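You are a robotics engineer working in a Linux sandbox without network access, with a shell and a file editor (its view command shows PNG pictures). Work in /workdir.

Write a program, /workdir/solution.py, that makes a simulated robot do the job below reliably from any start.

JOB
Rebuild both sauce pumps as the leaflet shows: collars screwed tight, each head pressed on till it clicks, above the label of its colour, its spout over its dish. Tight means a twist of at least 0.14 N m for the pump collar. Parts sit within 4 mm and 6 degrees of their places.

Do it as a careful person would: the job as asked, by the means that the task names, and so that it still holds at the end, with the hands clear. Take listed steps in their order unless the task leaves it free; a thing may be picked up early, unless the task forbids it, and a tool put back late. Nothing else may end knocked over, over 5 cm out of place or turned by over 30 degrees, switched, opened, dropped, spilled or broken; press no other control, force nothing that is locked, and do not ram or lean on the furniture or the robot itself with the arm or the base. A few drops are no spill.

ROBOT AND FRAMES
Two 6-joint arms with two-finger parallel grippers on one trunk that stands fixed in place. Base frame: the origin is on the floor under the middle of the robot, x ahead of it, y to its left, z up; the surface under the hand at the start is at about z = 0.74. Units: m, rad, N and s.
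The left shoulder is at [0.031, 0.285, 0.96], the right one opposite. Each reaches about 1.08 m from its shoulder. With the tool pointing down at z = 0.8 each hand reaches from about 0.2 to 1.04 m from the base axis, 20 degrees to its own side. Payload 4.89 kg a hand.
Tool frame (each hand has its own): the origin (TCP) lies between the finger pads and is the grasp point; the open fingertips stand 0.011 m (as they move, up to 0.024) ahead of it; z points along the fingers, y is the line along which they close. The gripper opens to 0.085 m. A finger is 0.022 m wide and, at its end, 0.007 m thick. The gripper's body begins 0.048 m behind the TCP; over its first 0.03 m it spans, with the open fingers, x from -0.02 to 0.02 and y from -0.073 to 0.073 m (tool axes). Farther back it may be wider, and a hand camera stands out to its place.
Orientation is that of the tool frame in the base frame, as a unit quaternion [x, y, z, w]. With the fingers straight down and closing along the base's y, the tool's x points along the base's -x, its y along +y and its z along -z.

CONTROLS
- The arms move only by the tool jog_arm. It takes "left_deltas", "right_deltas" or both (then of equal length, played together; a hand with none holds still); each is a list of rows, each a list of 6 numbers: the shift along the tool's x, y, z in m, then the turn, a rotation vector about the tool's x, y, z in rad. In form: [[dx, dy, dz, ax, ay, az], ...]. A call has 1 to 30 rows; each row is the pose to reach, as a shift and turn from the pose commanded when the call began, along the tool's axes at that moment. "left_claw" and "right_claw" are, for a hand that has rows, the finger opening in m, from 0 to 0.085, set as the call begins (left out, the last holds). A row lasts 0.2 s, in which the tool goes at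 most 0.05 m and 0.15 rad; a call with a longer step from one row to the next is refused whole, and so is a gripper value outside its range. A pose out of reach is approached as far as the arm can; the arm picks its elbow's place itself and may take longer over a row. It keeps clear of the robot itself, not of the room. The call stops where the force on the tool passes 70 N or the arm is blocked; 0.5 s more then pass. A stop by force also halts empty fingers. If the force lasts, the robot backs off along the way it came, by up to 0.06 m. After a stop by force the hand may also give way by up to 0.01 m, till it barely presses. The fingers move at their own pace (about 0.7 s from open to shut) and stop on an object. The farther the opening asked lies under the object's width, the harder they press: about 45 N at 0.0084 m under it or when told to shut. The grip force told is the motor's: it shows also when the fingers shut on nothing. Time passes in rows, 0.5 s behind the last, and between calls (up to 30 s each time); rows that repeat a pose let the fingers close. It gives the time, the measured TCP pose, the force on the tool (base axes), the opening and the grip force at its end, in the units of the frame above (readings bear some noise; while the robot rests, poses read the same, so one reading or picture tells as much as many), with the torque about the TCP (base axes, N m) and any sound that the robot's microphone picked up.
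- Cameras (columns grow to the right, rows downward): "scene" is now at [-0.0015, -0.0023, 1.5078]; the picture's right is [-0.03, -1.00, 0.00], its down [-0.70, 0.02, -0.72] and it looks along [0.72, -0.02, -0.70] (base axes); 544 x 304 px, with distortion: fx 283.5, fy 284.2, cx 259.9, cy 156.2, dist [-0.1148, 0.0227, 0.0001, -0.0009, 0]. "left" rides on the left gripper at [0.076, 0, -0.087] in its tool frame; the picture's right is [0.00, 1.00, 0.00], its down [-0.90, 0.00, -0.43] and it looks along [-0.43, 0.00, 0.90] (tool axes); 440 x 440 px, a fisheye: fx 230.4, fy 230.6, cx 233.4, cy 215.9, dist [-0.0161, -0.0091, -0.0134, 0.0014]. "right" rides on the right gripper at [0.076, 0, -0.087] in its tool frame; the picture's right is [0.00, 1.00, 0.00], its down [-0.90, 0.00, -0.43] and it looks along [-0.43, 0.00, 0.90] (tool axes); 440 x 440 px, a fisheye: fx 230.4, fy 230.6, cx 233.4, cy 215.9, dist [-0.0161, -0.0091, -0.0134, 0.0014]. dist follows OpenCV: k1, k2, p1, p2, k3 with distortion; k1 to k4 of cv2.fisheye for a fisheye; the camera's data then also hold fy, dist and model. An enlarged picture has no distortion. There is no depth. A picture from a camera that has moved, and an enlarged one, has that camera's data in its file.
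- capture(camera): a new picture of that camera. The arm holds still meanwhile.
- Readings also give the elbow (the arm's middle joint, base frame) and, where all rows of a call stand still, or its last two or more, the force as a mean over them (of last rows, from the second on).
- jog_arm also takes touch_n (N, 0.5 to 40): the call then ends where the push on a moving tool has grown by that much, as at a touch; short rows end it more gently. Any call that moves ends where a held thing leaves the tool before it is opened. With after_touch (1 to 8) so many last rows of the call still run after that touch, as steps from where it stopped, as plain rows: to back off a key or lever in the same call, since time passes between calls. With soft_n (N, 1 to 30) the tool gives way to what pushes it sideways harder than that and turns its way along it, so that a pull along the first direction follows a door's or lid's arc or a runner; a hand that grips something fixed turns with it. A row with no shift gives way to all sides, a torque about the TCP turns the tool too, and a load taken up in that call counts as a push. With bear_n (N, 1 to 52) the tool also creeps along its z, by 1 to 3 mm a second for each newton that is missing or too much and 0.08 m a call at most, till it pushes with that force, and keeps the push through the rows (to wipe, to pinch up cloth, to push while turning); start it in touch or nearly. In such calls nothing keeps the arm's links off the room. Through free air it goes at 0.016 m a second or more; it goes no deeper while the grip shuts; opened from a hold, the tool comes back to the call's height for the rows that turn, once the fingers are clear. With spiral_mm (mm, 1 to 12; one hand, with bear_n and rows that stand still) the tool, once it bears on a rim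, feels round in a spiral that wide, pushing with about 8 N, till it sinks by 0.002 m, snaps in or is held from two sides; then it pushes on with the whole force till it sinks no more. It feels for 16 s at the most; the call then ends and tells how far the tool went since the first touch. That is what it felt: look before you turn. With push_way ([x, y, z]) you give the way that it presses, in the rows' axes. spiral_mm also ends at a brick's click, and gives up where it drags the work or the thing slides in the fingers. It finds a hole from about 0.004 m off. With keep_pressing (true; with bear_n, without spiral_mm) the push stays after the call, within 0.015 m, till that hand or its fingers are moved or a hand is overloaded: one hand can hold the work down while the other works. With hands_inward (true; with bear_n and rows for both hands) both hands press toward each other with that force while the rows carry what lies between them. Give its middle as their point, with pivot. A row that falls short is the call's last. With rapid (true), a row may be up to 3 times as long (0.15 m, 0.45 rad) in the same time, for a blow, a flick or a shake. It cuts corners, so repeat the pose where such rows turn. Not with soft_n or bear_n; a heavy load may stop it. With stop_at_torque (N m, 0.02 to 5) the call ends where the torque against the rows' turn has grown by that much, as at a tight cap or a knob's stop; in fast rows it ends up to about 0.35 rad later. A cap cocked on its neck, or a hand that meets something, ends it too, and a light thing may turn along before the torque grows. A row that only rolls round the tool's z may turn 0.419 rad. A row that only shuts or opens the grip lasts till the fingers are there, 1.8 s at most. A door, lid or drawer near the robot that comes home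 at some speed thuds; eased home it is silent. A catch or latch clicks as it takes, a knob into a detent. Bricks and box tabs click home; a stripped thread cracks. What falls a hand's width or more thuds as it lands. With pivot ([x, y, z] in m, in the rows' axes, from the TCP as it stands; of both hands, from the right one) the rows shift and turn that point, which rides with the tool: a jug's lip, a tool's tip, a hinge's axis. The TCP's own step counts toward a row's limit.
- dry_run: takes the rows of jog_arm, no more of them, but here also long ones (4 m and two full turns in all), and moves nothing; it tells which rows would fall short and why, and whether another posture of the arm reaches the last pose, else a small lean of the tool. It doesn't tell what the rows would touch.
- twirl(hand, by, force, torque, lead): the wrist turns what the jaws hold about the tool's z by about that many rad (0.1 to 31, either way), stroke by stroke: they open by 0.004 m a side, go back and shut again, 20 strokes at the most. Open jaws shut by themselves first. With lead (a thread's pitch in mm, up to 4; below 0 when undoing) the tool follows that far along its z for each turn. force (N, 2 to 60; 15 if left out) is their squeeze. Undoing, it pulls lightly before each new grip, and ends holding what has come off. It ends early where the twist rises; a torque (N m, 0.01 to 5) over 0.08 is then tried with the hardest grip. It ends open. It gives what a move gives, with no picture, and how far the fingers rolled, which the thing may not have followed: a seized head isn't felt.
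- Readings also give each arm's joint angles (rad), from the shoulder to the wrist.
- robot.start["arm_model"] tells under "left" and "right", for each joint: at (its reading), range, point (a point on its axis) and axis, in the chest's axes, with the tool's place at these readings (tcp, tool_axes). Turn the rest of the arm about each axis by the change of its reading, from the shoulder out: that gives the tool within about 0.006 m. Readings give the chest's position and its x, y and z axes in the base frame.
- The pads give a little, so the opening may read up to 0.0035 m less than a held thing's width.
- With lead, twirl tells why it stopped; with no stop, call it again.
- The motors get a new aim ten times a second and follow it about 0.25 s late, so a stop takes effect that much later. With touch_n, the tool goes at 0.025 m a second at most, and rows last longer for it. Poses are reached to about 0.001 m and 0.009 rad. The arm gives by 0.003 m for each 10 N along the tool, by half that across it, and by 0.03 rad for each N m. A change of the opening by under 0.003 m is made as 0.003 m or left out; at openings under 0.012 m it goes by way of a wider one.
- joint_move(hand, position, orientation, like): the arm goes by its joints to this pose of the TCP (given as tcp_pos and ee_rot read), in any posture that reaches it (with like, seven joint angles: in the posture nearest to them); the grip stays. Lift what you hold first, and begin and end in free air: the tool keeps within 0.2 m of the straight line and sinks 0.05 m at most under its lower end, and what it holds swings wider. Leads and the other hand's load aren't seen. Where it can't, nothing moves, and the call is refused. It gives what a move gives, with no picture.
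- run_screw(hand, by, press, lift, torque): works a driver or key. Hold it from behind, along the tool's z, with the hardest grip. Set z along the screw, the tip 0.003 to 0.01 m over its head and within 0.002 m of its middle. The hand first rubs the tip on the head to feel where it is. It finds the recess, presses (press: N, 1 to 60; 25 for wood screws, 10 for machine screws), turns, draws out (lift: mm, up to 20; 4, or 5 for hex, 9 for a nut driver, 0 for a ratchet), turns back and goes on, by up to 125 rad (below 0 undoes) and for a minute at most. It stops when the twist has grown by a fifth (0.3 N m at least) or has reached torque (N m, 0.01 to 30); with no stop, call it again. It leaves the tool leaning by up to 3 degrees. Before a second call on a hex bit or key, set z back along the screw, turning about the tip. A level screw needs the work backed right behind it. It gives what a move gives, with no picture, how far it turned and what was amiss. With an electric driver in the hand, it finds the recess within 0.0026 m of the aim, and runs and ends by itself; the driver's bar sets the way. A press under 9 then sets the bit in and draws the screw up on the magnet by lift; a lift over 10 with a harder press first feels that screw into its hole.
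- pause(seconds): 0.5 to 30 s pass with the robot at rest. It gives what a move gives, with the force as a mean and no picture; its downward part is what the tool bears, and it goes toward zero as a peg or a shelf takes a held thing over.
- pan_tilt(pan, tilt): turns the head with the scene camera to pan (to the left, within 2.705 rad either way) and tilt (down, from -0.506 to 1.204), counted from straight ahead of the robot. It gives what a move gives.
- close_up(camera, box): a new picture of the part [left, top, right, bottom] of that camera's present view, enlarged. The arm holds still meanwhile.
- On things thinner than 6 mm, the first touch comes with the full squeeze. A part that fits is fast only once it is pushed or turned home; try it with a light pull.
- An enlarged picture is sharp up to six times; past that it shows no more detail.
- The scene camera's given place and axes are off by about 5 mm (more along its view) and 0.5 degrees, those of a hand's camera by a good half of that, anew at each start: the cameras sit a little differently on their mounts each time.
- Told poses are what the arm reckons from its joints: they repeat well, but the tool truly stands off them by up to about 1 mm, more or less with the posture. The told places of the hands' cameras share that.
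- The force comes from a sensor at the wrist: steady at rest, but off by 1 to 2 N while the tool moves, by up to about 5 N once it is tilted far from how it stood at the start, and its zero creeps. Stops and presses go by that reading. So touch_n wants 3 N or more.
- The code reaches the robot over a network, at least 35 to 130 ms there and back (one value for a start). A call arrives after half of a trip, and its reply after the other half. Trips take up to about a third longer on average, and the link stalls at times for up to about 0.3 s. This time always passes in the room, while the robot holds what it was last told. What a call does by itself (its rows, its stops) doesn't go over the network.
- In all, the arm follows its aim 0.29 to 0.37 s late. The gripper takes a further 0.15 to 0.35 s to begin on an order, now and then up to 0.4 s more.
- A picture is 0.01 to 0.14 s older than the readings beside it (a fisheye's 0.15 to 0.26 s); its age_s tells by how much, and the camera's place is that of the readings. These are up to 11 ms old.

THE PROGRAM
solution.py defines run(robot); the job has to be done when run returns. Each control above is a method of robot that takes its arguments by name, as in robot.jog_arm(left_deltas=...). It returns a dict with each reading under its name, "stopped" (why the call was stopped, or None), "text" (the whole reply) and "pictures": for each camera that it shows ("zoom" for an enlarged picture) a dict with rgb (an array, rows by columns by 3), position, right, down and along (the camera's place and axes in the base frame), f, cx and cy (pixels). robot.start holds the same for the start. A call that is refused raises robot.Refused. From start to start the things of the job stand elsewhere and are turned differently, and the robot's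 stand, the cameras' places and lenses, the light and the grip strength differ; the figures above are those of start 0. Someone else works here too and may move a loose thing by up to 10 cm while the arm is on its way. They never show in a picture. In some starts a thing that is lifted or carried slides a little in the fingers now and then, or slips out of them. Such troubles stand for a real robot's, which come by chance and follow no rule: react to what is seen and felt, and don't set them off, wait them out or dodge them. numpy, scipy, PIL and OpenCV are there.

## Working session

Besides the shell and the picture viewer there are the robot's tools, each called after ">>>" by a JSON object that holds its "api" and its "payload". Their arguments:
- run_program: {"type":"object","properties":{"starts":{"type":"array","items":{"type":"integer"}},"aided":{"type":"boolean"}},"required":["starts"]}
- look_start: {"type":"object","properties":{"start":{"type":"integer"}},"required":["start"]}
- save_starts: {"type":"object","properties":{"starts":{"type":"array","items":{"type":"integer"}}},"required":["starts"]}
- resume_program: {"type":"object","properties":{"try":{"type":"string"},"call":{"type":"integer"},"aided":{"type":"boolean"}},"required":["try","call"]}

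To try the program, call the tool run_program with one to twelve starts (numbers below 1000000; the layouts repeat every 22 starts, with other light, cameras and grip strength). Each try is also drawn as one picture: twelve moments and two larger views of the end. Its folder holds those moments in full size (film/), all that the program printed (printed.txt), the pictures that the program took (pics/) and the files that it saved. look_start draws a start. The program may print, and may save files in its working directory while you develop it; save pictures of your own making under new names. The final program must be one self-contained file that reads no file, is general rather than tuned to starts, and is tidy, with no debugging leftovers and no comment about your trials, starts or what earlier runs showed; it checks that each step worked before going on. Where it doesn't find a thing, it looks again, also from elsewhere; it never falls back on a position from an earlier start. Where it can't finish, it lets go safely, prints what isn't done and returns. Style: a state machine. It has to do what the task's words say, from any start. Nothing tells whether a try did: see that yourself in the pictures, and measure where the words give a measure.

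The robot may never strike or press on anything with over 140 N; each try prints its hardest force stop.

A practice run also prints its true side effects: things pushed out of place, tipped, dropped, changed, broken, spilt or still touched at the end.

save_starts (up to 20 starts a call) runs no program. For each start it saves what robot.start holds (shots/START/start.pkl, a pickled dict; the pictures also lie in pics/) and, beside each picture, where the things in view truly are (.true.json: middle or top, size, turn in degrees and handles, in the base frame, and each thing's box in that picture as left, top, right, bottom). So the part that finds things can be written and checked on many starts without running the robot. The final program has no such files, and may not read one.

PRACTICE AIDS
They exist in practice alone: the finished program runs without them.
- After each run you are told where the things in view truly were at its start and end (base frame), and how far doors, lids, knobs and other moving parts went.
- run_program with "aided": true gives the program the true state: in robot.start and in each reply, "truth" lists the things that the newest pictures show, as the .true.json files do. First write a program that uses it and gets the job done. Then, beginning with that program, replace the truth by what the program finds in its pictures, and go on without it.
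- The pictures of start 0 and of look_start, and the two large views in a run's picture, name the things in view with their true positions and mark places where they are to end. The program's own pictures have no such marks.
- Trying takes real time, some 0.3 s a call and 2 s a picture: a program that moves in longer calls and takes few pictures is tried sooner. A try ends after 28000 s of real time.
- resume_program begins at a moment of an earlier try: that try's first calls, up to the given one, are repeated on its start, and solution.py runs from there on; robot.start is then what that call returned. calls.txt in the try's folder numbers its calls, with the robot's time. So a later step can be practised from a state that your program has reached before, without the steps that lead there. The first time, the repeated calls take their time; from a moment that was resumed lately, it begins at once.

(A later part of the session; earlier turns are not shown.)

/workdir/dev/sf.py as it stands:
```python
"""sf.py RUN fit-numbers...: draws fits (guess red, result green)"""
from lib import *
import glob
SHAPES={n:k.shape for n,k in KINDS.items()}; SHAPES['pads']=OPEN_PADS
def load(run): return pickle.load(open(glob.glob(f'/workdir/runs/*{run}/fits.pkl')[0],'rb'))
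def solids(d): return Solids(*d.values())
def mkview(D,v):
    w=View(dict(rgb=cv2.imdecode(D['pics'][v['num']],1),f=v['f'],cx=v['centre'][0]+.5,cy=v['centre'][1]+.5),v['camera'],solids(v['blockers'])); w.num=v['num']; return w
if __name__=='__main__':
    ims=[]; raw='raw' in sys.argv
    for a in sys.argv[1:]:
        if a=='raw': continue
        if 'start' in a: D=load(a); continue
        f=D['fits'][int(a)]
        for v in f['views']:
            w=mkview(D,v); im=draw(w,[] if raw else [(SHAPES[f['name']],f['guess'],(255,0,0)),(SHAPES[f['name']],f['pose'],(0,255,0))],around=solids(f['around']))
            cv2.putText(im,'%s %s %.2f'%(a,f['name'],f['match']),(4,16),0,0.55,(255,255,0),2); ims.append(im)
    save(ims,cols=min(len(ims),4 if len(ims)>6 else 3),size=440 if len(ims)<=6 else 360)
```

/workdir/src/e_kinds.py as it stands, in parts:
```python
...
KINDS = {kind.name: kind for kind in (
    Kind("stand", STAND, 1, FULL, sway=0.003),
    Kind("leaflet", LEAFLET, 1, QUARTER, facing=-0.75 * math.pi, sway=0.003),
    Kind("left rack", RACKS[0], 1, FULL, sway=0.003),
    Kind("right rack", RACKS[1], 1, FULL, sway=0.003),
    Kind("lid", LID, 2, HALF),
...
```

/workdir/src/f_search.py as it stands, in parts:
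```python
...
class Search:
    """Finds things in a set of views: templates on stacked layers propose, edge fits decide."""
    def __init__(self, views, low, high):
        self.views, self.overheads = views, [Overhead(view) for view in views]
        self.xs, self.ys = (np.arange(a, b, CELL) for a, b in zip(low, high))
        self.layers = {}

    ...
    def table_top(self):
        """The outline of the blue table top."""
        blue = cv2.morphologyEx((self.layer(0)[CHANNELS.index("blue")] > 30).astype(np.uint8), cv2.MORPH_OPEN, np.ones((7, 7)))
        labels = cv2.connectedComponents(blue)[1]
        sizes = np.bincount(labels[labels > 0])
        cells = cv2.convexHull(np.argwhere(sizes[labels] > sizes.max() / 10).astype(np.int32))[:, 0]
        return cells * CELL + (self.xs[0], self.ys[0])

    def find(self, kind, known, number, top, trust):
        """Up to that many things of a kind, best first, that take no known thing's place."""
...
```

>>> {"api": "run_program", "payload": {"starts": [2,3,4,8,9,11,14,15,16,17,18,19], "aided": true}}

```text
start 2: the program ran to its end; ended at 1459 s after 805 calls; force stops 0; side effects: none; picture: runs/016_start2/film.png
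truly, at the start (base frame, m): twin pump stand middle [0.878, 0.039, 0.792], turned 85.0 degrees; pump lid middle [0.849, 0.256, 0.753], turned -89.0 degrees; pump barrel middle [1.018, 0.355, 0.801], turned -37.0 degrees; valve ball middle [0.679, 0.186, 0.748], turned -158.0 degrees; pump spring middle [0.674, 0.312, 0.751], turned 149.0 degrees; pump piston middle [1.01, 0.198, 0.784], turned 115.0 degrees; drip dish middle [0.697, 0.132, 0.748], turned -4.0 degrees; pump lid middle [0.936, -0.188, 0.753], turned 31.0 degrees; pump barrel middle [0.898, -0.423, 0.801], turned -17.0 degrees; valve ball middle [0.74, -0.157, 0.748], turned 72.0 degrees; pump spring middle [0.631, -0.177, 0.765], turned 73.0 degrees; pump piston middle [0.972, -0.328, 0.785], turned 91.0 degrees; drip dish middle [0.811, -0.151, 0.748], turned 178.0 degrees; pump collar middle [0.672, 0.259, 0.748], turned -151.0 degrees; cream pump head middle [0.738, 0.511, 0.763], turned 120.0 degrees; pump collar middle [0.651, -0.041, 0.748], turned -131.0 degrees
truly, at the end (base frame, m): twin pump stand middle [0.81, 0.022, 0.792], turned 85.0 degrees; pump lid middle [0.768, -0.031, 0.851], turned 84.0 degrees; pump barrel middle [0.778, 0.08, 0.822], turned -6.0 degrees; valve ball middle [0.769, -0.03, 0.775], turned 168.0 degrees; pump spring middle [0.768, -0.031, 0.81], turned -30.0 degrees; pump piston middle [0.778, 0.08, 0.879], turned 96.0 degrees; drip dish middle [0.881, 0.072, 0.76], turned -69.0 degrees; pump lid middle [0.778, 0.081, 0.851], turned 84.0 degrees; pump barrel middle [0.768, -0.031, 0.822], turned 174.0 degrees; valve ball middle [0.778, 0.08, 0.775], turned 18.0 degrees; pump spring middle [0.778, 0.08, 0.81], turned 102.0 degrees; pump piston middle [0.768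, -0.031, 0.879], turned 116.0 degrees; drip dish middle [0.871, -0.04, 0.76], turned 98.0 degrees; pump collar middle [0.768, -0.031, 0.879], turned 80.0 degrees; cream pump head middle [0.721, 0.674, 0.763], turned 9.0 degrees; pump collar middle [0.778, 0.08, 0.879], turned 13.0 degrees
Setback: the dish is not in the fingers.
Setback: the right arm was stopped: stopped in row 3 (right hand): the held thing left the tool; the commanded pose is now the measured one.
Setback: the right arm was stopped: stopped in row 3 (right hand): the held thing left the tool; the commanded pose is now the measured one.
Setback: the spring does not go down.
Setback: the spring does not go down.
Setback: the fingers meet something near the spring.
Setback: the spring does not go down.
Setback: the left arm was stopped: stopped in row 11 (left hand): the held thing left the tool; the commanded pose is now the measured one.
Setback: the cream head is not where it was.
Setback: the cream head is not where it was.
Setback: the cream head is not where it was.
Setback: the cream head is not where it was.
Setback: the cream head is not where it was.
Not done: cream head of the left pump
sim 1459 s, real 1688 s, 805 calls, 329 pics

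start 3: the program ran to its end; ended at 859 s after 426 calls; force stops 0; side effects: none; picture: runs/016_start3/film.png
truly, at the start (base frame, m): twin pump stand middle [0.839, -0.074, 0.792], turned -82.0 degrees; pump lid middle [0.799, 0.182, 0.753], turned 0.0 degrees; pump barrel middle [0.918, 0.138, 0.801], turned 103.0 degrees; valve ball middle [0.618, 0.368, 0.748], turned -23.0 degrees; pump spring middle [0.658, 0.164, 0.765], turned -43.0 degrees; pump piston middle [0.699, 0.108, 0.784], turned -71.0 degrees; drip dish middle [0.616, -0.228, 0.748], turned 4.0 degrees; pump lid middle [0.863, -0.283, 0.753], turned 99.0 degrees; pump barrel middle [0.943, -0.536, 0.801], turned -156.0 degrees; valve ball middle [0.834, -0.393, 0.756], turned 58.0 degrees; pump spring middle [0.631, -0.162, 0.765], turned -114.0 degrees; pump piston middle [0.697, -0.288, 0.785], turned -89.0 degrees; drip dish middle [0.665, -0.355, 0.748], turned -15.0 degrees; pump collar middle [0.938, 0.209, 0.748], turned -123.0 degrees; cream pump head middle [0.674, 0.285, 0.765], turned 99.0 degrees; pump collar middle [0.65, -0.069, 0.748], turned -117.0 degrees
truly, at the end (base frame, m): twin pump stand middle [0.81, -0.09, 0.792], turned -81.0 degrees; pump lid middle [0.838, -0.029, 0.851], turned 98.0 degrees; pump barrel middle [0.855, -0.139, 0.822], turned 98.0 degrees; valve ball middle [0.839, -0.03, 0.775], turned -80.0 degrees; pump spring middle [0.839, -0.03, 0.81], turned -73.0 degrees; pump piston middle [0.839, -0.03, 0.879], turned -78.0 degrees; drip dish middle [0.737, -0.045, 0.76], turned -107.0 degrees; pump lid middle [0.855, -0.14, 0.851], turned 98.0 degrees; pump barrel middle [0.838, -0.029, 0.822], turned -171.0 degrees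; valve ball middle [0.855, -0.139, 0.775], turned 32.0 degrees; pump spring middle [0.854, -0.139, 0.81], turned -104.0 degrees; pump piston middle [0.855, -0.139, 0.879], turned -81.0 degrees; drip dish middle [0.754, -0.156, 0.76], turned -6.0 degrees; pump collar middle [0.838, -0.029, 0.879], turned 19.0 degrees; cream pump head middle [0.797, -0.036, 0.933], turned -82.0 degrees; pump collar middle [0.855, -0.139, 0.879], turned 26.0 degrees
Setback: the part does not stay put in the fingers.
Setback: the right arm was stopped: stopped in row 3 (right hand): the held thing left the tool; the commanded pose is now the measured one.
Both pumps are rebuilt.
sim 859 s, real 1133 s, 426 calls, 154 pics

start 4: the program ran to its end; ended at 1341 s after 776 calls; force stops 0; side effects: none; picture: runs/016_start4/film.png
truly, at the start (base frame, m): twin pump stand middle [0.844, 0.057, 0.792], turned -80.0 degrees; pump lid middle [0.841, 0.271, 0.753], turned -82.0 degrees; pump barrel middle [0.957, 0.333, 0.801], turned 136.0 degrees; valve ball middle [0.598, 0.316, 0.748], turned -103.0 degrees; pump spring middle [0.781, 0.532, 0.765], turned -51.0 degrees; pump piston middle [0.748, 0.411, 0.792], turned -105.0 degrees; drip dish middle [0.647, 0.07, 0.748], turned 92.0 degrees; pump lid middle [0.818, -0.153, 0.753], turned -88.0 degrees; pump barrel middle [0.697, -0.426, 0.801], turned -29.0 degrees; valve ball middle [0.89, -0.243, 0.756], turned -163.0 degrees; pump spring middle [1.052, -0.294, 0.765], turned -110.0 degrees; pump piston middle [0.888, -0.418, 0.785], turned 70.0 degrees; drip dish middle [0.628, -0.021, 0.748], turned -12.0 degrees; pump collar middle [0.67, 0.22, 0.748], turned 45.0 degrees; cream pump head middle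 [0.677, 0.332, 0.763], turned 21.0 degrees; pump collar middle [0.64, 0.143, 0.748], turned 74.0 degrees
truly, at the end (base frame, m): twin pump stand middle [0.797, 0.085, 0.792], turned -81.0 degrees; pump lid middle [0.825, 0.146, 0.851], turned -82.0 degrees; pump barrel middle [0.825, 0.147, 0.822], turned -173.0 degrees; valve ball middle [0.825, 0.148, 0.775], turned -174.0 degrees; pump spring middle [0.824, 0.147, 0.81], turned -53.0 degrees; pump piston middle [0.825, 0.147, 0.879], turned -114.0 degrees; drip dish middle [0.723, 0.129, 0.76], turned -63.0 degrees; pump lid middle [0.842, 0.036, 0.851], turned -82.0 degrees; pump barrel middle [0.842, 0.037, 0.822], turned 6.0 degrees; valve ball middle [0.842, 0.037, 0.775], turned -163.0 degrees; pump spring middle [0.843, 0.037, 0.81], turned -99.0 degrees; pump piston middle [0.842, 0.037, 0.879], turned 104.0 degrees; drip dish middle [0.742, 0.019, 0.76], turned -152.0 degrees; pump collar middle [0.825, 0.147, 0.879], turned -157.0 degrees; cream pump head middle [0.783, 0.14, 0.933], turned -81.0 degrees; pump collar middle [0.842, 0.037, 0.879], turned -144.0 degrees
Setback: the lid is not where it was.
Setback: there is no way to fit the ball of the right pump.
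Setback: there is no way to fit the ball of the right pump.
Setback: the left arm was stopped: stopped in row 3 (left hand): the held thing left the tool; the commanded pose is now the measured one.
Setback: the left arm was stopped: stopped in row 9 (left hand): the held thing left the tool; the commanded pose is now the measured one.
Setback: the left arm was stopped: stopped in row 3 (left hand): the held thing left the tool; the commanded pose is now the measured one.
Setback: the left arm was stopped: stopped in row 3 (left hand): the held thing left the tool; the commanded pose is now the measured one.
Setback: the right arm was stopped: stopped in row 8 (right hand): the held thing left the tool; the commanded pose is now the measured one.
Setback: the red head is not where it was.
Setback: the red head is not where it was.
Setback: the red head is not where it was.
Setback: there is no way to fit the red head of the right pump.
Setback: the red head is not where it was.
Not done: red head of the right pump
sim 1341 s, real 1571 s, 776 calls, 345 pics

start 8: the program ran to its end; ended at 819 s after 413 calls; force stops 0; side effects: none; picture: runs/016_start8/film.png
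truly, at the start (base frame, m): twin pump stand middle [0.9, 0.049, 0.792], turned -82.0 degrees; pump lid middle [0.962, 0.28, 0.753], turned -57.0 degrees; pump barrel middle [0.722, 0.138, 0.801], turned 105.0 degrees; valve ball middle [0.907, 0.53, 0.748], turned 145.0 degrees; pump spring middle [0.735, 0.302, 0.765], turned 32.0 degrees; pump piston middle [0.988, 0.401, 0.784], turned -116.0 degrees; drip dish middle [0.628, 0.271, 0.748], turned -79.0 degrees; pump lid middle [0.914, -0.169, 0.753], turned 104.0 degrees; pump barrel middle [0.887, -0.423, 0.801], turned 132.0 degrees; valve ball middle [0.619, -0.218, 0.748], turned 136.0 degrees; pump spring middle [0.656, -0.41, 0.765], turned 98.0 degrees; pump piston middle [0.853, -0.308, 0.792], turned 139.0 degrees; drip dish middle [0.732, -0.204, 0.748], turned 116.0 degrees; pump collar middle [0.709, 0.239, 0.748], turned 22.0 degrees; cream pump head middle [0.756, 0.481, 0.765], turned 14.0 degrees; pump collar middle [0.731, -0.413, 0.748], turned -114.0 degrees
truly, at the end (base frame, m): twin pump stand middle [0.789, 0.031, 0.792], turned -83.0 degrees; pump lid middle [0.818, 0.091, 0.851], turned -84.0 degrees; pump barrel middle [0.818, 0.092, 0.822], turned 7.0 degrees; pump spring middle [0.818, 0.092, 0.81], turned 13.0 degrees; pump piston middle [0.818, 0.092, 0.879], turned -124.0 degrees; drip dish middle [0.731, -0.034, 0.76], turned 105.0 degrees; pump lid middle [0.832, -0.02, 0.851], turned 96.0 degrees; pump barrel middle [0.832, -0.02, 0.822], turned 96.0 degrees; valve ball middle [0.832, -0.02, 0.775], turned -145.0 degrees; pump spring middle [0.832, -0.019, 0.81], turned 131.0 degrees; pump piston middle [0.832, -0.02, 0.879], turned 164.0 degrees; drip dish middle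 [0.716, 0.077, 0.76], turned -116.0 degrees; pump collar middle [0.818, 0.092, 0.879], turned -166.0 degrees; cream pump head middle [0.776, 0.087, 0.933], turned -83.0 degrees; pump collar middle [0.832, -0.02, 0.879], turned 132.0 degrees; red pump head middle [0.79, -0.025, 0.932], turned -83.0 degrees
Setback: the dish is not where it was.
Both pumps are rebuilt.
sim 819 s, real 1032 s, 413 calls, 149 pics

start 9: the program did not end by itself; ended at 19 s after 34 calls; force stops 0; side effects: none; picture: runs/016_start9/film.png
truly, at the start (base frame, m): twin pump stand middle [0.82, 0.14, 0.792], turned 90.0 degrees; pump lid middle [0.754, 0.362, 0.753], turned 58.0 degrees; pump barrel middle [0.759, 0.519, 0.809], turned 81.0 degrees; pump spring middle [0.644, 0.518, 0.765], turned 56.0 degrees; pump piston middle [0.672, 0.622, 0.784], turned -135.0 degrees; drip dish middle [0.729, -0.046, 0.748], turned -104.0 degrees; pump lid middle [0.845, -0.072, 0.753], turned 97.0 degrees; pump barrel middle [0.983, -0.132, 0.801], turned 57.0 degrees; pump spring middle [0.973, 0.069, 0.765], turned -159.0 degrees; pump piston middle [0.795, -0.197, 0.792], turned 95.0 degrees; drip dish middle [0.635, 0.029, 0.748], turned -125.0 degrees; pump collar middle [0.622, 0.359, 0.748], turned -3.0 degrees; cream pump head middle [0.864, 0.656, 0.763], turned -137.0 degrees; pump collar middle [0.799, -0.348, 0.748], turned 177.0 degrees; red pump head middle [0.681, -0.172, 0.771], turned -25.0 degrees
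truly, at the end (base frame, m): twin pump stand middle [0.82, 0.14, 0.792], turned 90.0 degrees; pump lid middle [0.754, 0.362, 0.753], turned 58.0 degrees; pump barrel middle [0.759, 0.519, 0.809], turned 81.0 degrees; valve ball middle [0.956, 0.361, 0.748], turned 23.0 degrees; pump spring middle [0.644, 0.518, 0.765], turned 56.0 degrees; pump piston middle [0.672, 0.622, 0.784], turned -135.0 degrees; drip dish middle [0.729, -0.046, 0.748], turned -104.0 degrees; pump lid middle [0.845, -0.072, 0.753], turned 97.0 degrees; pump barrel middle [0.983, -0.132, 0.801], turned 57.0 degrees; valve ball middle [0.824, -0.327, 0.748], turned 41.0 degrees; pump spring middle [0.973, 0.069, 0.765], turned -159.0 degrees; pump piston middle [0.795, -0.197, 0.792], turned 95.0 degrees; drip dish middle [0.635, 0.029, 0.748], turned -125.0 degrees; pump collar middle [0.622, 0.359, 0.748], turned -3.0 degrees; cream pump head middle [0.864, 0.656, 0.763], turned -137.0 degrees; pump collar middle [0.799, -0.348, 0.748], turned 177.0 degrees

start 11: the program did not end by itself; ended at 18 s after 34 calls; force stops 0; side effects: none; picture: runs/016_start11/film.png
truly, at the start (base frame, m): twin pump stand middle [0.834, -0.1, 0.792], turned -90.0 degrees; pump lid middle [0.924, 0.098, 0.753], turned 82.0 degrees; pump barrel middle [1.032, 0.205, 0.801], turned -53.0 degrees; valve ball middle [0.974, 0.259, 0.748], turned 145.0 degrees; pump spring middle [0.944, 0.311, 0.765], turned -15.0 degrees; pump piston middle [0.723, 0.15, 0.784], turned 150.0 degrees; drip dish middle [0.654, 0.017, 0.748], turned 141.0 degrees; pump lid middle [0.822, -0.295, 0.753], turned -82.0 degrees; pump barrel middle [0.675, -0.376, 0.801], turned 88.0 degrees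; valve ball middle [0.721, -0.29, 0.748], turned -60.0 degrees; pump spring middle [0.882, -0.544, 0.751], turned -172.0 degrees; pump piston middle [0.619, -0.384, 0.785], turned 164.0 degrees; drip dish middle [0.636, 0.115, 0.748], turned -4.0 degrees; pump collar middle [0.741, 0.356, 0.748], turned -72.0 degrees; cream pump head middle [0.746, 0.357, 0.766], turned 155.0 degrees; pump collar middle [0.664, -0.313, 0.748], turned -59.0 degrees
truly, at the end (base frame, m): twin pump stand middle [0.834, -0.1, 0.792], turned -90.0 degrees; pump lid middle [0.924, 0.098, 0.753], turned 82.0 degrees; pump barrel middle [1.032, 0.205, 0.801], turned -53.0 degrees; valve ball middle [0.974, 0.259, 0.748], turned 145.0 degrees; pump spring middle [0.944, 0.311, 0.765], turned -15.0 degrees; pump piston middle [0.723, 0.15, 0.784], turned 150.0 degrees; drip dish middle [0.654, 0.017, 0.748], turned 141.0 degrees; pump lid middle [0.822, -0.295, 0.753], turned -82.0 degrees; pump barrel middle [0.675, -0.376, 0.801], turned 88.0 degrees; valve ball middle [0.721, -0.29, 0.748], turned -60.0 degrees; pump spring middle [0.882, -0.544, 0.751], turned -172.0 degrees; pump piston middle [0.619, -0.384, 0.785], turned 164.0 degrees; drip dish middle [0.636, 0.115, 0.748], turned -4.0 degrees; pump collar middle [0.741, 0.356, 0.748], turned -72.0 degrees; cream pump head middle [0.746, 0.357, 0.766], turned 155.0 degrees; pump collar middle [0.664, -0.313, 0.748], turned -59.0 degrees

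start 14: the program ran to its end; ended at 779 s after 374 calls; force stops 0; side effects: none; picture: runs/016_start14/film.png
truly, at the start (base frame, m): twin pump stand middle [0.9, -0.143, 0.792], turned 20.0 degrees; pump lid middle [0.826, 0.086, 0.753], turned -90.0 degrees; pump barrel middle [0.755, 0.299, 0.801], turned -164.0 degrees; valve ball middle [0.682, 0.066, 0.748], turned -39.0 degrees; pump spring middle [0.639, 0.121, 0.765], turned -11.0 degrees; pump piston middle [0.604, 0.214, 0.784], turned -179.0 degrees; drip dish middle [0.65, -0.075, 0.748], turned -138.0 degrees; pump lid middle [0.838, -0.366, 0.753], turned -76.0 degrees; pump barrel middle [1.04, -0.476, 0.801], turned -93.0 degrees; pump spring middle [0.717, -0.271, 0.765], turned -114.0 degrees; pump piston middle [1.031, -0.414, 0.785], turned -117.0 degrees; drip dish middle [0.694, -0.198, 0.748], turned -170.0 degrees; pump collar middle [0.687, 0.307, 0.748], turned 37.0 degrees; cream pump head middle [0.953, 0.308, 0.763], turned 125.0 degrees; pump collar middle [0.64, -0.37, 0.748], turned 45.0 degrees; red pump head middle [0.629, -0.581, 0.763], turned 7.0 degrees
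truly, at the end (base frame, m): twin pump stand middle [0.828, -0.156, 0.792], turned 20.0 degrees; pump lid middle [0.868, -0.102, 0.851], turned 19.0 degrees; pump barrel middle [0.764, -0.141, 0.822], turned 108.0 degrees; pump spring middle [0.765, -0.14, 0.81], turned 13.0 degrees; pump piston middle [0.764, -0.14, 0.879], turned 174.0 degrees; drip dish middle [0.903, -0.2, 0.76], turned 31.0 degrees; pump lid middle [0.763, -0.141, 0.851], turned -161.0 degrees; pump barrel middle [0.869, -0.102, 0.822], turned 16.0 degrees; pump spring middle [0.868, -0.102, 0.81], turned -82.0 degrees; pump piston middle [0.869, -0.102, 0.879], turned -102.0 degrees; drip dish middle [0.798, -0.236, 0.76], turned 73.0 degrees; pump collar middle [0.869, -0.102, 0.879], turned 172.0 degrees; cream pump head middle [0.778, -0.18, 0.933], turned 19.0 degrees; pump collar middle [0.764, -0.141, 0.879], turned -43.0 degrees; red pump head middle [0.884, -0.141, 0.933], turned 20.0 degrees
Both pumps are rebuilt.
sim 779 s, real 1036 s, 374 calls, 130 pics

start 15: the program did not end by itself; ended at 17 s after 34 calls; force stops 0; side effects: none; picture: runs/016_start15/film.png
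truly, at the start (base frame, m): twin pump stand middle [0.867, 0.005, 0.792], turned -9.0 degrees; pump lid middle [0.895, 0.529, 0.753], turned -40.0 degrees; pump barrel middle [0.964, 0.196, 0.801], turned -58.0 degrees; pump spring middle [0.972, 0.25, 0.765], turned 159.0 degrees; pump piston middle [0.845, 0.162, 0.784], turned 16.0 degrees; drip dish middle [0.638, 0.125, 0.748], turned 45.0 degrees; pump lid middle [0.802, -0.211, 0.753], turned -96.0 degrees; pump barrel middle [0.804, -0.35, 0.809], turned -56.0 degrees; valve ball middle [0.622, -0.262, 0.748], turned 24.0 degrees; pump spring middle [0.648, -0.399, 0.751], turned 89.0 degrees; pump piston middle [1.06, -0.231, 0.784], turned -81.0 degrees; drip dish middle [0.684, -0.235, 0.748], turned 17.0 degrees; pump collar middle [0.751, 0.476, 0.748], turned 92.0 degrees; cream pump head middle [0.777, 0.303, 0.771], turned 34.0 degrees; pump collar middle [0.627, 0.021, 0.748], turned -112.0 degrees; red pump head middle [0.674, -0.119, 0.763], turned 175.0 degrees
truly, at the end (base frame, m): twin pump stand middle [0.867, 0.005, 0.792], turned -9.0 degrees; pump lid middle [0.895, 0.529, 0.753], turned -40.0 degrees; pump barrel middle [0.964, 0.196, 0.801], turned -58.0 degrees; pump spring middle [0.972, 0.25, 0.765], turned 159.0 degrees; pump piston middle [0.845, 0.162, 0.784], turned 16.0 degrees; drip dish middle [0.638, 0.125, 0.748], turned 45.0 degrees; pump lid middle [0.802, -0.211, 0.753], turned -96.0 degrees; pump barrel middle [0.804, -0.35, 0.809], turned -56.0 degrees; valve ball middle [0.622, -0.262, 0.748], turned 24.0 degrees; pump spring middle [0.648, -0.399, 0.751], turned 89.0 degrees; pump piston middle [1.06, -0.231, 0.784], turned -81.0 degrees; drip dish middle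 [0.684, -0.235, 0.748], turned 17.0 degrees; pump collar middle [0.751, 0.476, 0.748], turned 92.0 degrees; cream pump head middle [0.777, 0.303, 0.771], turned 34.0 degrees; pump collar middle [0.627, 0.021, 0.748], turned -112.0 degrees; red pump head middle [0.674, -0.119, 0.763], turned 175.0 degrees

start 16: the program ran to its end; ended at 791 s after 367 calls; force stops 0; side effects: none; picture: runs/016_start16/film.png
truly, at the start (base frame, m): twin pump stand middle [0.916, -0.083, 0.792], turned 171.0 degrees; pump lid middle [0.902, 0.115, 0.753], turned -92.0 degrees; pump barrel middle [0.676, 0.17, 0.801], turned -35.0 degrees; valve ball middle [0.688, 0.295, 0.748], turned 87.0 degrees; pump spring middle [0.771, 0.232, 0.773], turned 8.0 degrees; pump piston middle [0.827, 0.258, 0.792], turned 157.0 degrees; drip dish middle [0.732, -0.1, 0.748], turned 71.0 degrees; pump lid middle [0.934, -0.306, 0.753], turned 41.0 degrees; pump barrel middle [0.721, -0.427, 0.801], turned 145.0 degrees; valve ball middle [0.805, -0.233, 0.748], turned -87.0 degrees; pump spring middle [0.852, -0.593, 0.765], turned 177.0 degrees; pump piston middle [0.742, -0.585, 0.784], turned -35.0 degrees; drip dish middle [0.783, 0.1, 0.748], turned 35.0 degrees; pump collar middle [1.087, 0.212, 0.748], turned 104.0 degrees; cream pump head middle [0.722, 0.364, 0.763], turned -93.0 degrees; pump collar middle [0.688, -0.294, 0.748], turned -149.0 degrees
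truly, at the end (base frame, m): twin pump stand middle [0.801, -0.091, 0.792], turned 170.0 degrees; pump lid middle [0.74, -0.118, 0.851], turned -11.0 degrees; pump barrel middle [0.74, -0.118, 0.822], turned -11.0 degrees; valve ball middle [0.74, -0.118, 0.775], turned 15.0 degrees; pump spring middle [0.739, -0.118, 0.81], turned -73.0 degrees; pump piston middle [0.74, -0.118, 0.879], turned 123.0 degrees; drip dish middle [0.757, -0.016, 0.76], turned 152.0 degrees; pump lid middle [0.85, -0.137, 0.851], turned -11.0 degrees; pump barrel middle [0.85, -0.138, 0.822], turned 168.0 degrees; valve ball middle [0.85, -0.137, 0.775], turned 126.0 degrees; pump spring middle [0.849, -0.138, 0.81], turned -104.0 degrees; pump piston middle [0.85, -0.138, 0.879], turned -33.0 degrees; drip dish middle [0.868, -0.036, 0.76], turned 84.0 degrees; pump collar middle [0.74, -0.118, 0.879], turned -132.0 degrees; cream pump head middle [0.857, -0.097, 0.933], turned 170.0 degrees; pump collar middle [0.85, -0.138, 0.879], turned -57.0 degrees
Both pumps are rebuilt.
sim 790 s, real 1003 s, 367 calls, 118 pics

start 17: the program ran to its end; ended at 870 s after 429 calls; force stops 0; side effects: none; picture: runs/016_start17/film.png
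truly, at the start (base frame, m): twin pump stand middle [0.852, -0.044, 0.792], turned -93.0 degrees; pump lid middle [0.998, 0.359, 0.753], turned 162.0 degrees; pump barrel middle [0.817, 0.19, 0.801], turned -62.0 degrees; valve ball middle [0.798, 0.4, 0.748], turned -135.0 degrees; pump spring middle [0.829, 0.246, 0.773], turned -65.0 degrees; pump piston middle [0.901, 0.173, 0.784], turned 163.0 degrees; drip dish middle [0.677, -0.021, 0.748], turned -128.0 degrees; pump lid middle [0.832, -0.259, 0.753], turned -90.0 degrees; pump barrel middle [0.961, -0.34, 0.801], turned -113.0 degrees; valve ball middle [0.654, -0.434, 0.748], turned -39.0 degrees; pump spring middle [0.819, -0.347, 0.773], turned -23.0 degrees; pump piston middle [0.68, -0.13, 0.785], turned -30.0 degrees; drip dish middle [0.664, 0.089, 0.748], turned -164.0 degrees; pump collar middle [0.691, 0.209, 0.748], turned -149.0 degrees; cream pump head middle [0.703, 0.35, 0.765], turned 23.0 degrees; pump collar middle [0.943, -0.257, 0.748], turned 135.0 degrees
truly, at the end (base frame, m): twin pump stand middle [0.812, 0.002, 0.792], turned -95.0 degrees; pump lid middle [0.852, 0.055, 0.851], turned 84.0 degrees; pump barrel middle [0.852, 0.054, 0.822], turned -96.0 degrees; valve ball middle [0.853, 0.054, 0.775], turned 159.0 degrees; pump spring middle [0.853, 0.054, 0.81], turned -77.0 degrees; pump piston middle [0.852, 0.054, 0.879], turned 96.0 degrees; drip dish middle [0.742, -0.048, 0.76], turned -12.0 degrees; pump lid middle [0.843, -0.056, 0.851], turned -96.0 degrees; pump barrel middle [0.844, -0.056, 0.822], turned -96.0 degrees; valve ball middle [0.843, -0.057, 0.775], turned 23.0 degrees; pump spring middle [0.844, -0.057, 0.81], turned 8.0 degrees; pump piston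 middle [0.844, -0.056, 0.879], turned -37.0 degrees; drip dish middle [0.751, 0.064, 0.76], turned -17.0 degrees; pump collar middle [0.852, 0.054, 0.879], turned -95.0 degrees; cream pump head middle [0.811, 0.058, 0.933], turned -96.0 degrees; pump collar middle [0.844, -0.056, 0.879], turned -51.0 degrees
Setback: the red head is not where it was.
Both pumps are rebuilt.
sim 870 s, real 1135 s, 429 calls, 153 pics

start 18: the program ran to its end; ended at 834 s after 387 calls; force stops 0; side effects: none; picture: runs/016_start18/film.png
truly, at the start (base frame, m): twin pump stand middle [0.891, 0.036, 0.792], turned -173.0 degrees; pump lid middle [0.816, 0.265, 0.753], turned -10.0 degrees; pump barrel middle [0.801, 0.51, 0.801], turned 4.0 degrees; valve ball middle [0.634, 0.402, 0.748], turned -141.0 degrees; pump spring middle [0.752, 0.406, 0.773], turned -2.0 degrees; pump piston middle [0.96, 0.466, 0.784], turned -40.0 degrees; drip dish middle [0.679, 0.098, 0.748], turned -71.0 degrees; pump lid middle [0.89, -0.163, 0.753], turned -91.0 degrees; pump barrel middle [0.685, -0.12, 0.801], turned 48.0 degrees; valve ball middle [0.838, -0.435, 0.748], turned -106.0 degrees; pump spring middle [0.648, -0.337, 0.765], turned 29.0 degrees; pump piston middle [1.065, -0.354, 0.785], turned -152.0 degrees; drip dish middle [0.611, -0.007, 0.748], turned 15.0 degrees; pump collar middle [0.647, 0.235, 0.748], turned 120.0 degrees; cream pump head middle [0.728, 0.521, 0.763], turned -179.0 degrees; pump collar middle [0.699, -0.203, 0.748], turned 71.0 degrees
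truly, at the end (base frame, m): twin pump stand middle [0.769, 0.048, 0.792], turned -172.0 degrees; pump lid middle [0.829, 0.019, 0.851], turned 7.0 degrees; pump barrel middle [0.719, 0.005, 0.822], turned -83.0 degrees; valve ball middle [0.828, 0.019, 0.775], turned 177.0 degrees; pump piston middle [0.829, 0.019, 0.879], turned -67.0 degrees; drip dish middle [0.706, 0.106, 0.76], turned -18.0 degrees; pump lid middle [0.718, 0.004, 0.851], turned -174.0 degrees; pump barrel middle [0.829, 0.019, 0.822], turned 5.0 degrees; valve ball middle [0.719, 0.004, 0.775], turned -67.0 degrees; pump spring middle [0.719, 0.005, 0.81], turned 67.0 degrees; pump piston middle [0.719, 0.005, 0.879], turned -129.0 degrees; drip dish middle [0.816, 0.121, 0.76], turned -98.0 degrees; pump collar middle [0.719, 0.005, 0.879], turned -127.0 degrees; cream pump head middle [0.823, 0.061, 0.933], turned -172.0 degrees; pump collar middle [0.829, 0.019, 0.879], turned -134.0 degrees; red pump head middle [0.713, 0.046, 0.933], turned -172.0 degrees
Both pumps are rebuilt.
sim 834 s, real 1099 s, 387 calls, 131 pics

start 19: the program did not end by itself; ended at 19 s after 34 calls; force stops 0; side effects: none; picture: runs/016_start19/film.png
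truly, at the start (base frame, m): twin pump stand middle [0.886, -0.023, 0.792], turned -155.0 degrees; pump lid middle [0.915, 0.212, 0.753], turned -95.0 degrees; pump barrel middle [0.821, 0.481, 0.801], turned -1.0 degrees; pump spring middle [0.69, 0.184, 0.765], turned -95.0 degrees; pump piston middle [0.617, 0.252, 0.784], turned 51.0 degrees; drip dish middle [0.674, -0.043, 0.748], turned -28.0 degrees; pump lid middle [0.816, -0.239, 0.753], turned -93.0 degrees; pump barrel middle [0.658, -0.463, 0.801], turned -30.0 degrees; pump spring middle [0.879, -0.434, 0.765], turned -72.0 degrees; pump piston middle [0.966, -0.459, 0.785], turned -145.0 degrees; drip dish middle [0.661, -0.374, 0.748], turned 105.0 degrees; pump collar middle [0.757, 0.183, 0.748], turned -44.0 degrees; cream pump head middle [0.963, 0.323, 0.763], turned 77.0 degrees; pump collar middle [0.67, 0.097, 0.748], turned -103.0 degrees; red pump head middle [0.621, -0.188, 0.763], turned -143.0 degrees
truly, at the end (base frame, m): twin pump stand middle [0.886, -0.023, 0.792], turned -155.0 degrees; pump lid middle [0.915, 0.212, 0.753], turned -95.0 degrees; pump barrel middle [0.821, 0.481, 0.801], turned -1.0 degrees; pump spring middle [0.69, 0.184, 0.765], turned -95.0 degrees; pump piston middle [0.617, 0.252, 0.784], turned 51.0 degrees; drip dish middle [0.674, -0.043, 0.748], turned -28.0 degrees; pump lid middle [0.816, -0.239, 0.753], turned -93.0 degrees; pump barrel middle [0.658, -0.463, 0.801], turned -30.0 degrees; valve ball middle [0.976, -0.375, 0.748], turned -162.0 degrees; pump spring middle [0.879, -0.434, 0.765], turned -72.0 degrees; pump piston middle [0.966, -0.459, 0.785], turned -145.0 degrees; drip dish middle [0.661, -0.374, 0.748], turned 105.0 degrees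; pump collar middle [0.757, 0.183, 0.748], turned -44.0 degrees; cream pump head middle [0.963, 0.323, 0.763], turned 77.0 degrees; pump collar middle [0.67, 0.097, 0.748], turned -103.0 degrees; red pump head middle [0.621, -0.188, 0.763], turned -143.0 degrees
```

```bash
cd /workdir; ls runs/016_start9; tail -3 runs/016_start9/printed.txt; tail -2 runs/016_start9/log.txt; free -m; cat /sys/fs/cgroup/memory.events /sys/fs/cgroup/memory.max /sys/fs/cgroup/memory.peak 2>/dev/null; (dmesg 2>/dev/null | grep -i -E "oom|killed" | tail -5); for s in 2 4; do echo "== $s"; grep -E "^APPROACH|TROUBLE|found:" runs/016_start$s/log.txt | sed -E 's/ \(real [0-9]+\)//; s/ pump//g; s/Trouble//; s/ the commanded.*//; s/was stopped: stopped in//; s/ cost.*//' | cut -c1-170 | grep -v -E "found: +\| true: *$" | tail -n +7; done
```

```text
calls.txt
film
film.png
log.txt
pics
printed.txt
solution.py
    fit3 pads [4, 5, 9, 10] m0.79 n304 d [-0.0 0.1 -0.0] [0.1 -0.2 0.2] at [-0.5 0.4 -738.2] 
SURVEY 4s (real 12) 
               total        used        free      shared  buff/cache   available
Mem:            3984         255        3787          13         130        3729
Swap:              0           0           0
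== 2
APPROACH 178s dish left pitch 0 at [620 115 740] -> dish of the right [880 72 752]
  !! TROUBLE ('the dish is not in the fingers')
  found: red head [597 -279 763] 0.48 FALSE; spring [675 311 750] 0.51 lying | true: spring [674 312 751] tilt 90
APPROACH 219s dish left pitch 0 at [635 46 740] -> dish of the right [881 71 752]
APPROACH 267s dish right pitch -10 at [812 -151 740] -> dish of the left [871 -40 752]
APPROACH 310s lid left pitch 0 at [849 255 740] -> lid of the left [768 -32 837]
APPROACH 344s lid right pitch -10 at [936 -188 740] -> lid of the right [778 80 838]
APPROACH 374s barrel right pitch 0 at [897 -424 740] -> barrel of the left [768 -32 761]
  !! TROUBLE ('the right arm  row 3 (right hand): the held thing left the tool;
  found: red head [597 -279 763] 0.49 FALSE; spring [675 312 750] 0.51 lying | true: spring [674 312 751] tilt 90
APPROACH 414s barrel right pitch 0 at [898 -424 740] -> barrel of the left [769 -31 761]
  !! TROUBLE ('the right arm  row 3 (right hand): the held thing left the tool;
  found: red head [596 -279 763] 0.56 FALSE; spring [675 312 750] 0.46 lying | true: spring [674 312 751] tilt 90
APPROACH 466s barrel right pitch 0 at [898 -424 739] -> barrel of the left [769 -31 761]
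APPROACH 505s barrel left pitch -20 at [1019 354 740] -> barrel of the right [779 80 761]
APPROACH 538s ball left pitch 0 at [679 183 740] -> ball of the left [769 -31 767]
APPROACH 564s ball left pitch 0 at [739 -154 741] -> ball of the right [779 80 767]
APPROACH 590s spring left pitch 0 at [632 -177 739] -> spring of the right [779 80 785]
APPROACH 616s spring left pitch 90 at [688 333 750] -> None [657 43 751]
APPROACH 637s spring right pitch -30 at [656 44 751] -> spring of the left [769 -31 785]
  !! TROUBLE ('the spring does not go down')
APPROACH 700s spring right pitch -30 at [657 44 747] -> spring of the left [769 -31 785]
  !! TROUBLE ('the spring does not go down')
APPROACH 752s spring right pitch -30 at [659 42 745] -> spring of the left [769 -31 785]
APPROACH 758s spring right pitch -30 at [659 42 745] -> spring of the left [769 -31 785]
  !! TROUBLE ('the fingers meet something near the spring')
  found: red head [596 -280 763] 0.53 FALSE; spring [635 56 750] 0.46 lying | true: spring [634 57 751] tilt 90
APPROACH 792s spring right pitch -30 at [657 44 750] -> spring of the left [769 -31 785]
  !! TROUBLE ('the spring does not go down')
APPROACH 864s spring right pitch -30 at [658 43 748] -> spring of the left [769 -31 785]
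APPROACH 896s piston right pitch -10 at [972 -329 739] -> piston of the left [769 -31 835]
APPROACH 919s piston left pitch -20 at [1010 197 740] -> piston of the right [779 81 834]
APPROACH 948s collar left pitch 0 at [672 259 740] -> collar of the left [769 -31 878]
APPROACH 973s collar right pitch 0 at [769 -32 879] -> collar of the left [769 -32 879]
APPROACH 1057s collar left pitch -20 at [651 -41 739] -> collar of the right [779 81 877]
APPROACH 1089s collar left pitch 0 at [779 79 877] -> collar of the right [779 79 877]
APPROACH 1165s red head left pitch 0 at [598 -238 739] -> red head of the right [779 81 917]
APPROACH 1202s cream head left pitch 0 at [701 490 741] -> cream head of the left [769 -31 917]
  !! TROUBLE ('the left arm  row 11 (left hand): the held thing left the tool;
  found: cream head [1040 -74 763] 0.35 FALSE | true: cream head [721 674 763] tilt 180 MISSED
APPROACH 1238s cream head right pitch -30 at [1039 -115 739] -> cream head of the left [769 -31 917]
  !! TROUBLE ('the cream head is not where it was')
  found:  | true: cream head [721 674 763] tilt 180
APPROACH 1294s cream head left pitch 0 at [720 626 741] -> cream head of the left [769 -31 917]
  !! TROUBLE ('the cream head is not where it was')
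  found:  | true: cream head [721 674 763] tilt 180
APPROACH 1334s cream head left pitch 0 at [727 629 739] -> cream head of the left [769 -31 916]
  !! TROUBLE ('the cream head is not where it was')
  found: cream head [1038 -83 763] 0.34 FALSE | true: cream head [721 674 763] tilt 180 MISSED
APPROACH 1377s cream head right pitch -30 at [1035 -126 740] -> cream head of the left [768 -31 917]
  !! TROUBLE ('the cream head is not where it was')
  found: cream head [726 673 757] 0.37 lying | true: cream head [721 674 763] tilt 180
APPROACH 1432s cream head left pitch 30 at [757 637 749] -> cream head of the left [768 -31 917]
  !! TROUBLE ('the cream head is not where it was')
== 4
  found: red head [817 -292 771] 0.58 FALSE | true: 
APPROACH 148s stand left pitch 0 at [804 86 740] -> None [794 86 740]
  found: red head [817 -292 770] 0.58 FALSE; ball [1290 -588 749] 0.38 FALSE | true: valve ball [890 -243 756] tilt 0 MISSED
APPROACH 219s dish left pitch 0 at [629 -21 740] -> dish of the right [742 19 752]
APPROACH 246s dish left pitch 0 at [649 71 739] -> dish of the left [723 130 752]
APPROACH 274s lid left pitch 0 at [635 -186 740] -> lid of the left [825 147 838]
APPROACH 299s lid right pitch -10 at [820 -154 740] -> lid of the right [843 36 838]
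APPROACH 327s barrel left pitch -10 at [957 333 740] -> barrel of the left [825 146 761]
APPROACH 362s barrel right pitch -10 at [698 -426 740] -> barrel of the right [842 36 761]
APPROACH 392s ball left pitch 0 at [601 316 739] -> ball of the left [825 146 767]
  !! TROUBLE ('there is no way to fit the ball of the right')
  found: red head [817 -292 771] 0.57 FALSE; ball [1291 674 750] 0.36 FALSE | true: valve ball [826 147 775] tilt 56; valve ball [890 -243 756] tilt 0 MISSED
  !! TROUBLE ('there is no way to fit the ball of the right')
  found: red head [818 -292 771] 0.56 FALSE | true: valve ball [826 147 775] tilt 56
APPROACH 472s ball right pitch -10 at [889 -242 748] -> ball of the right [843 36 767]
APPROACH 507s spring left pitch 0 at [782 533 741] -> spring of the left [825 147 785]
APPROACH 539s spring right pitch -30 at [1053 -295 740] -> spring of the right [843 36 785]
APPROACH 570s piston left pitch 0 at [749 412 748] -> piston of the left [825 147 835]
  !! TROUBLE ('the left arm  row 3 (left hand): the held thing left the tool;
  found: red head [817 -292 771] 0.58 FALSE | true: valve ball [825 146 775] tilt 58; valve ball [843 35 775] tilt 14
APPROACH 610s piston left pitch 0 at [750 411 748] -> piston of the left [825 147 834]
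  !! TROUBLE ('the left arm  row 9 (left hand): the held thing left the tool;
  found: red head [814 -292 771] 0.55 FALSE; piston [844 251 750] 0.42 lying | true: valve ball [825 146 775] tilt 58; piston [843 250 749] tilt 95; valve ball [843 35 77
APPROACH 654s piston right pitch -10 at [888 -419 740] -> piston of the right [844 36 835]
APPROACH 688s piston left pitch -109 at [818 288 753] -> None [659 17 753]
APPROACH 716s piston left pitch -40 at [659 17 753] -> None [635 -20 740]
  !! TROUBLE ('the left arm  row 3 (left hand): the held thing left the tool;
  found: red head [817 -292 771] 0.60 FALSE; piston [627 -31 750] 0.52 lying | true: valve ball [825 146 775] tilt 58; piston [626 -32 749] tilt 95; valve ball [844 35 77
APPROACH 751s piston right pitch -40 at [652 6 753] -> None [635 -20 740]
APPROACH 783s piston left pitch 0 at [635 -19 740] -> piston of the left [825 147 834]
  !! TROUBLE ('the left arm  row 3 (left hand): the held thing left the tool;
  found: red head [817 -291 771] 0.56 FALSE | true: valve ball [825 146 775] tilt 58; valve ball [844 35 775] tilt 12
APPROACH 822s piston left pitch 0 at [638 -20 739] -> piston of the left [825 147 835]
APPROACH 855s collar left pitch 0 at [671 220 740] -> collar of the left [825 147 878]
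APPROACH 880s collar left pitch 0 at [827 148 878] -> collar of the left [827 148 878]
APPROACH 967s collar left pitch 0 at [641 143 740] -> collar of the right [843 36 878]
APPROACH 992s collar left pitch 0 at [844 37 878] -> collar of the right [844 37 878]
APPROACH 1076s cream head left pitch 0 at [663 371 740] -> cream head of the left [825 147 917]
APPROACH 1109s red head right pitch -10 at [819 -333 748] -> red head of the right [843 36 917]
  !! TROUBLE ('the right arm  row 8 (right hand): the held thing left the tool;
  found: red head [944 -598 757] 0.34 FALSE | true: valve ball [825 148 775] tilt 58; valve ball [842 37 775] tilt 26
APPROACH 1150s red head right pitch -40 at [987 -576 751] -> None [635 -20 740]
  !! TROUBLE ('the red head is not where it was')
  found: red head [1094 -597 757] 0.32 FALSE | true: valve ball [825 148 775] tilt 58; valve ball [842 37 775] tilt 26
APPROACH 1187s red head right pitch 74 at [1052 -574 752] -> None [634 28 751]
  !! TROUBLE ('the red head is not where it was')
  found: red head [1119 -600 757] 0.35 FALSE | true: valve ball [825 148 775] tilt 58; valve ball [842 37 775] tilt 26
APPROACH 1236s red head right pitch 90 at [1078 -577 752] -> None [635 28 751]
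  !! TROUBLE ('the red head is not where it was')
  found: red head [1116 699 757] 0.35 FALSE | true: valve ball [825 148 775] tilt 58; valve ball [842 37 775] tilt 26
  !! TROUBLE ('there is no way to fit the red head of the right')
  found: red head [1058 702 757] 0.37 FALSE | true: valve ball [825 148 775] tilt 58; valve ball [842 37 775] tilt 26
APPROACH 1313s red head left pitch -40 at [1026 666 751] -> None [635 -20 740]
  !! TROUBLE ('the red head is not where it was')
```

```bash
cd /workdir && for s in 2 4; do grep -n -B3 -A3 -E "row (11|8|9) .*held thing left" runs/016_start$s/log.txt | grep -E "#[0-9]+" | cut -c1-175; echo; done; tail -5 runs/016_start4/printed.txt; cat > dev/mem.py <<'P'
from sf import *
import resource
D=load('016_start4'); r=lambda: resource.getrusage(resource.RUSAGE_SELF).ru_maxrss//1024
print('base',r()); V=[mkview(D,v) for v in D['surveys'][0]]; print('views',r()); t0=time.time()
S=Search(V,(0.5,-0.78),(1.3,0.78)); print('overheads',r(),time.time()-t0); top=S.table_top(); known=[]
for k in KINDS.values():
    known+=S.find(k,known,k.number,top,lambda t:0); print(k.name,r(),len(S.layers),'%.1f'%(time.time()-t0),end='; ')
P
cd dev; OMP_NUM_THREADS=1 python3 mem.py
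```

```text
816-      #627 1212s jog_a l n1 {'left_claw': 0.0} [701.7 489.7 794.7] F [-0.6 -0.5 3.4] T [0.03 -0.04 0.01] w39.1  
817-      #628 1213s jog_a l n3  [701.4 489.3 829.3] F [0.0 0.0 -0.1] T [-0.02 -0.01 -0.01] w39.1  
819:      #629 1216s jog_a l n23  [726.3 286.5 1029.0] F [-0.1 -0.2 0.4] T [0.01 -0.01 0.01] w0.0 stopped in row 11 (left hand): the held thing left the tool; ['heard: thud']
822-      #630 1218s pause r n0 {'seconds': 1.0} [451.4 -621.3 1120.3] F [0.3 0.5 -0.6] T [-0.06 0.04 0.02] w61.6  
823-      #631 1219s jog_a l n1 {'left_claw': 0.052000000000000005} [726.3 286.6 1029.0] F [-0.1 -0.1 0.3] T [-0.01 0.00 0.02] w52.1  

383-      #393 628s jog_a l n1 {'left_claw': 0.0} [749.4 411.7 834.6] F [0.2 1.0 1.6] T [-0.11 0.03 0.01] w11.9  
384-      #394 629s jog_a l n3  [749.0 411.5 869.6] F [0.1 1.1 0.4] T [-0.15 0.00 0.00] w11.9  
386:      #395 632s jog_a l n15  [821.5 230.0 991.4] F [-0.3 2.1 1.0] T [-0.30 -0.04 0.02] w0.0 stopped in row 9 (left hand): the held thing left the tool;  ['heard: thud']
389-      #396 633s pause r n0 {'seconds': 1.0} [449.4 -619.9 1119.5] F [-0.1 0.7 0.2] T [-0.09 -0.02 0.01] w33.8  
390-      #397 634s jog_a l n1 {'left_claw': 0.024} [821.3 230.3 991.3] F [-0.4 1.9 0.9] T [-0.27 -0.06 0.02] w24.1  
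630-      #607 1124s jog_a r n1 {'right_claw': 0.0} [817.5 -331.4 800.5] F [-0.5 0.6 0.4] T [-0.05 -0.06 0.02] w39.6  
631-      #608 1126s jog_a r n3  [817.7 -331.8 835.5] F [0.2 0.9 -0.6] T [-0.13 0.02 0.00] w39.6  
633:      #609 1128s jog_a r n15  [831.5 -143.3 927.6] F [0.3 0.8 0.1] T [-0.11 0.03 -0.03] w0.0 stopped in row 8 (right hand): the held thing left the tool; ['heard: thud']
636-      #610 1130s pause r n0 {'seconds': 1.0} [831.6 -143.2 927.8] F [0.2 0.9 0.0] T [-0.13 0.02 -0.01] w0.0  
637-      #611 1131s jog_a r n1 {'right_claw': 0.052000000000000005} [831.6 -143.2 927.8] F [0.1 1.1 0.2] T [-0.16 0.01 -0.03] w52.6  

Setback: the red head is not where it was.
Setback: there is no way to fit the red head of the right pump.
Setback: the red head is not where it was.
Not done: red head of the right pump
sim 1341 s, real 1571 s, 776 calls, 345 pics
base 162
views 202
overheads 345 1.4614009857177734
stand 649 7 2.7; leaflet 649 10 3.0; left rack 649 13 3.5; right rack 649 13 4.1; lid 649 13 4.5; red head 649 16 5.5; barrel 649 21 6.8; cream head 883 21 8.5; dish 883 22 8.9; collar 883 22 9.2; piston 883 23 10.0; spring 883 25 11.0; ball 883 25 11.2; 
```

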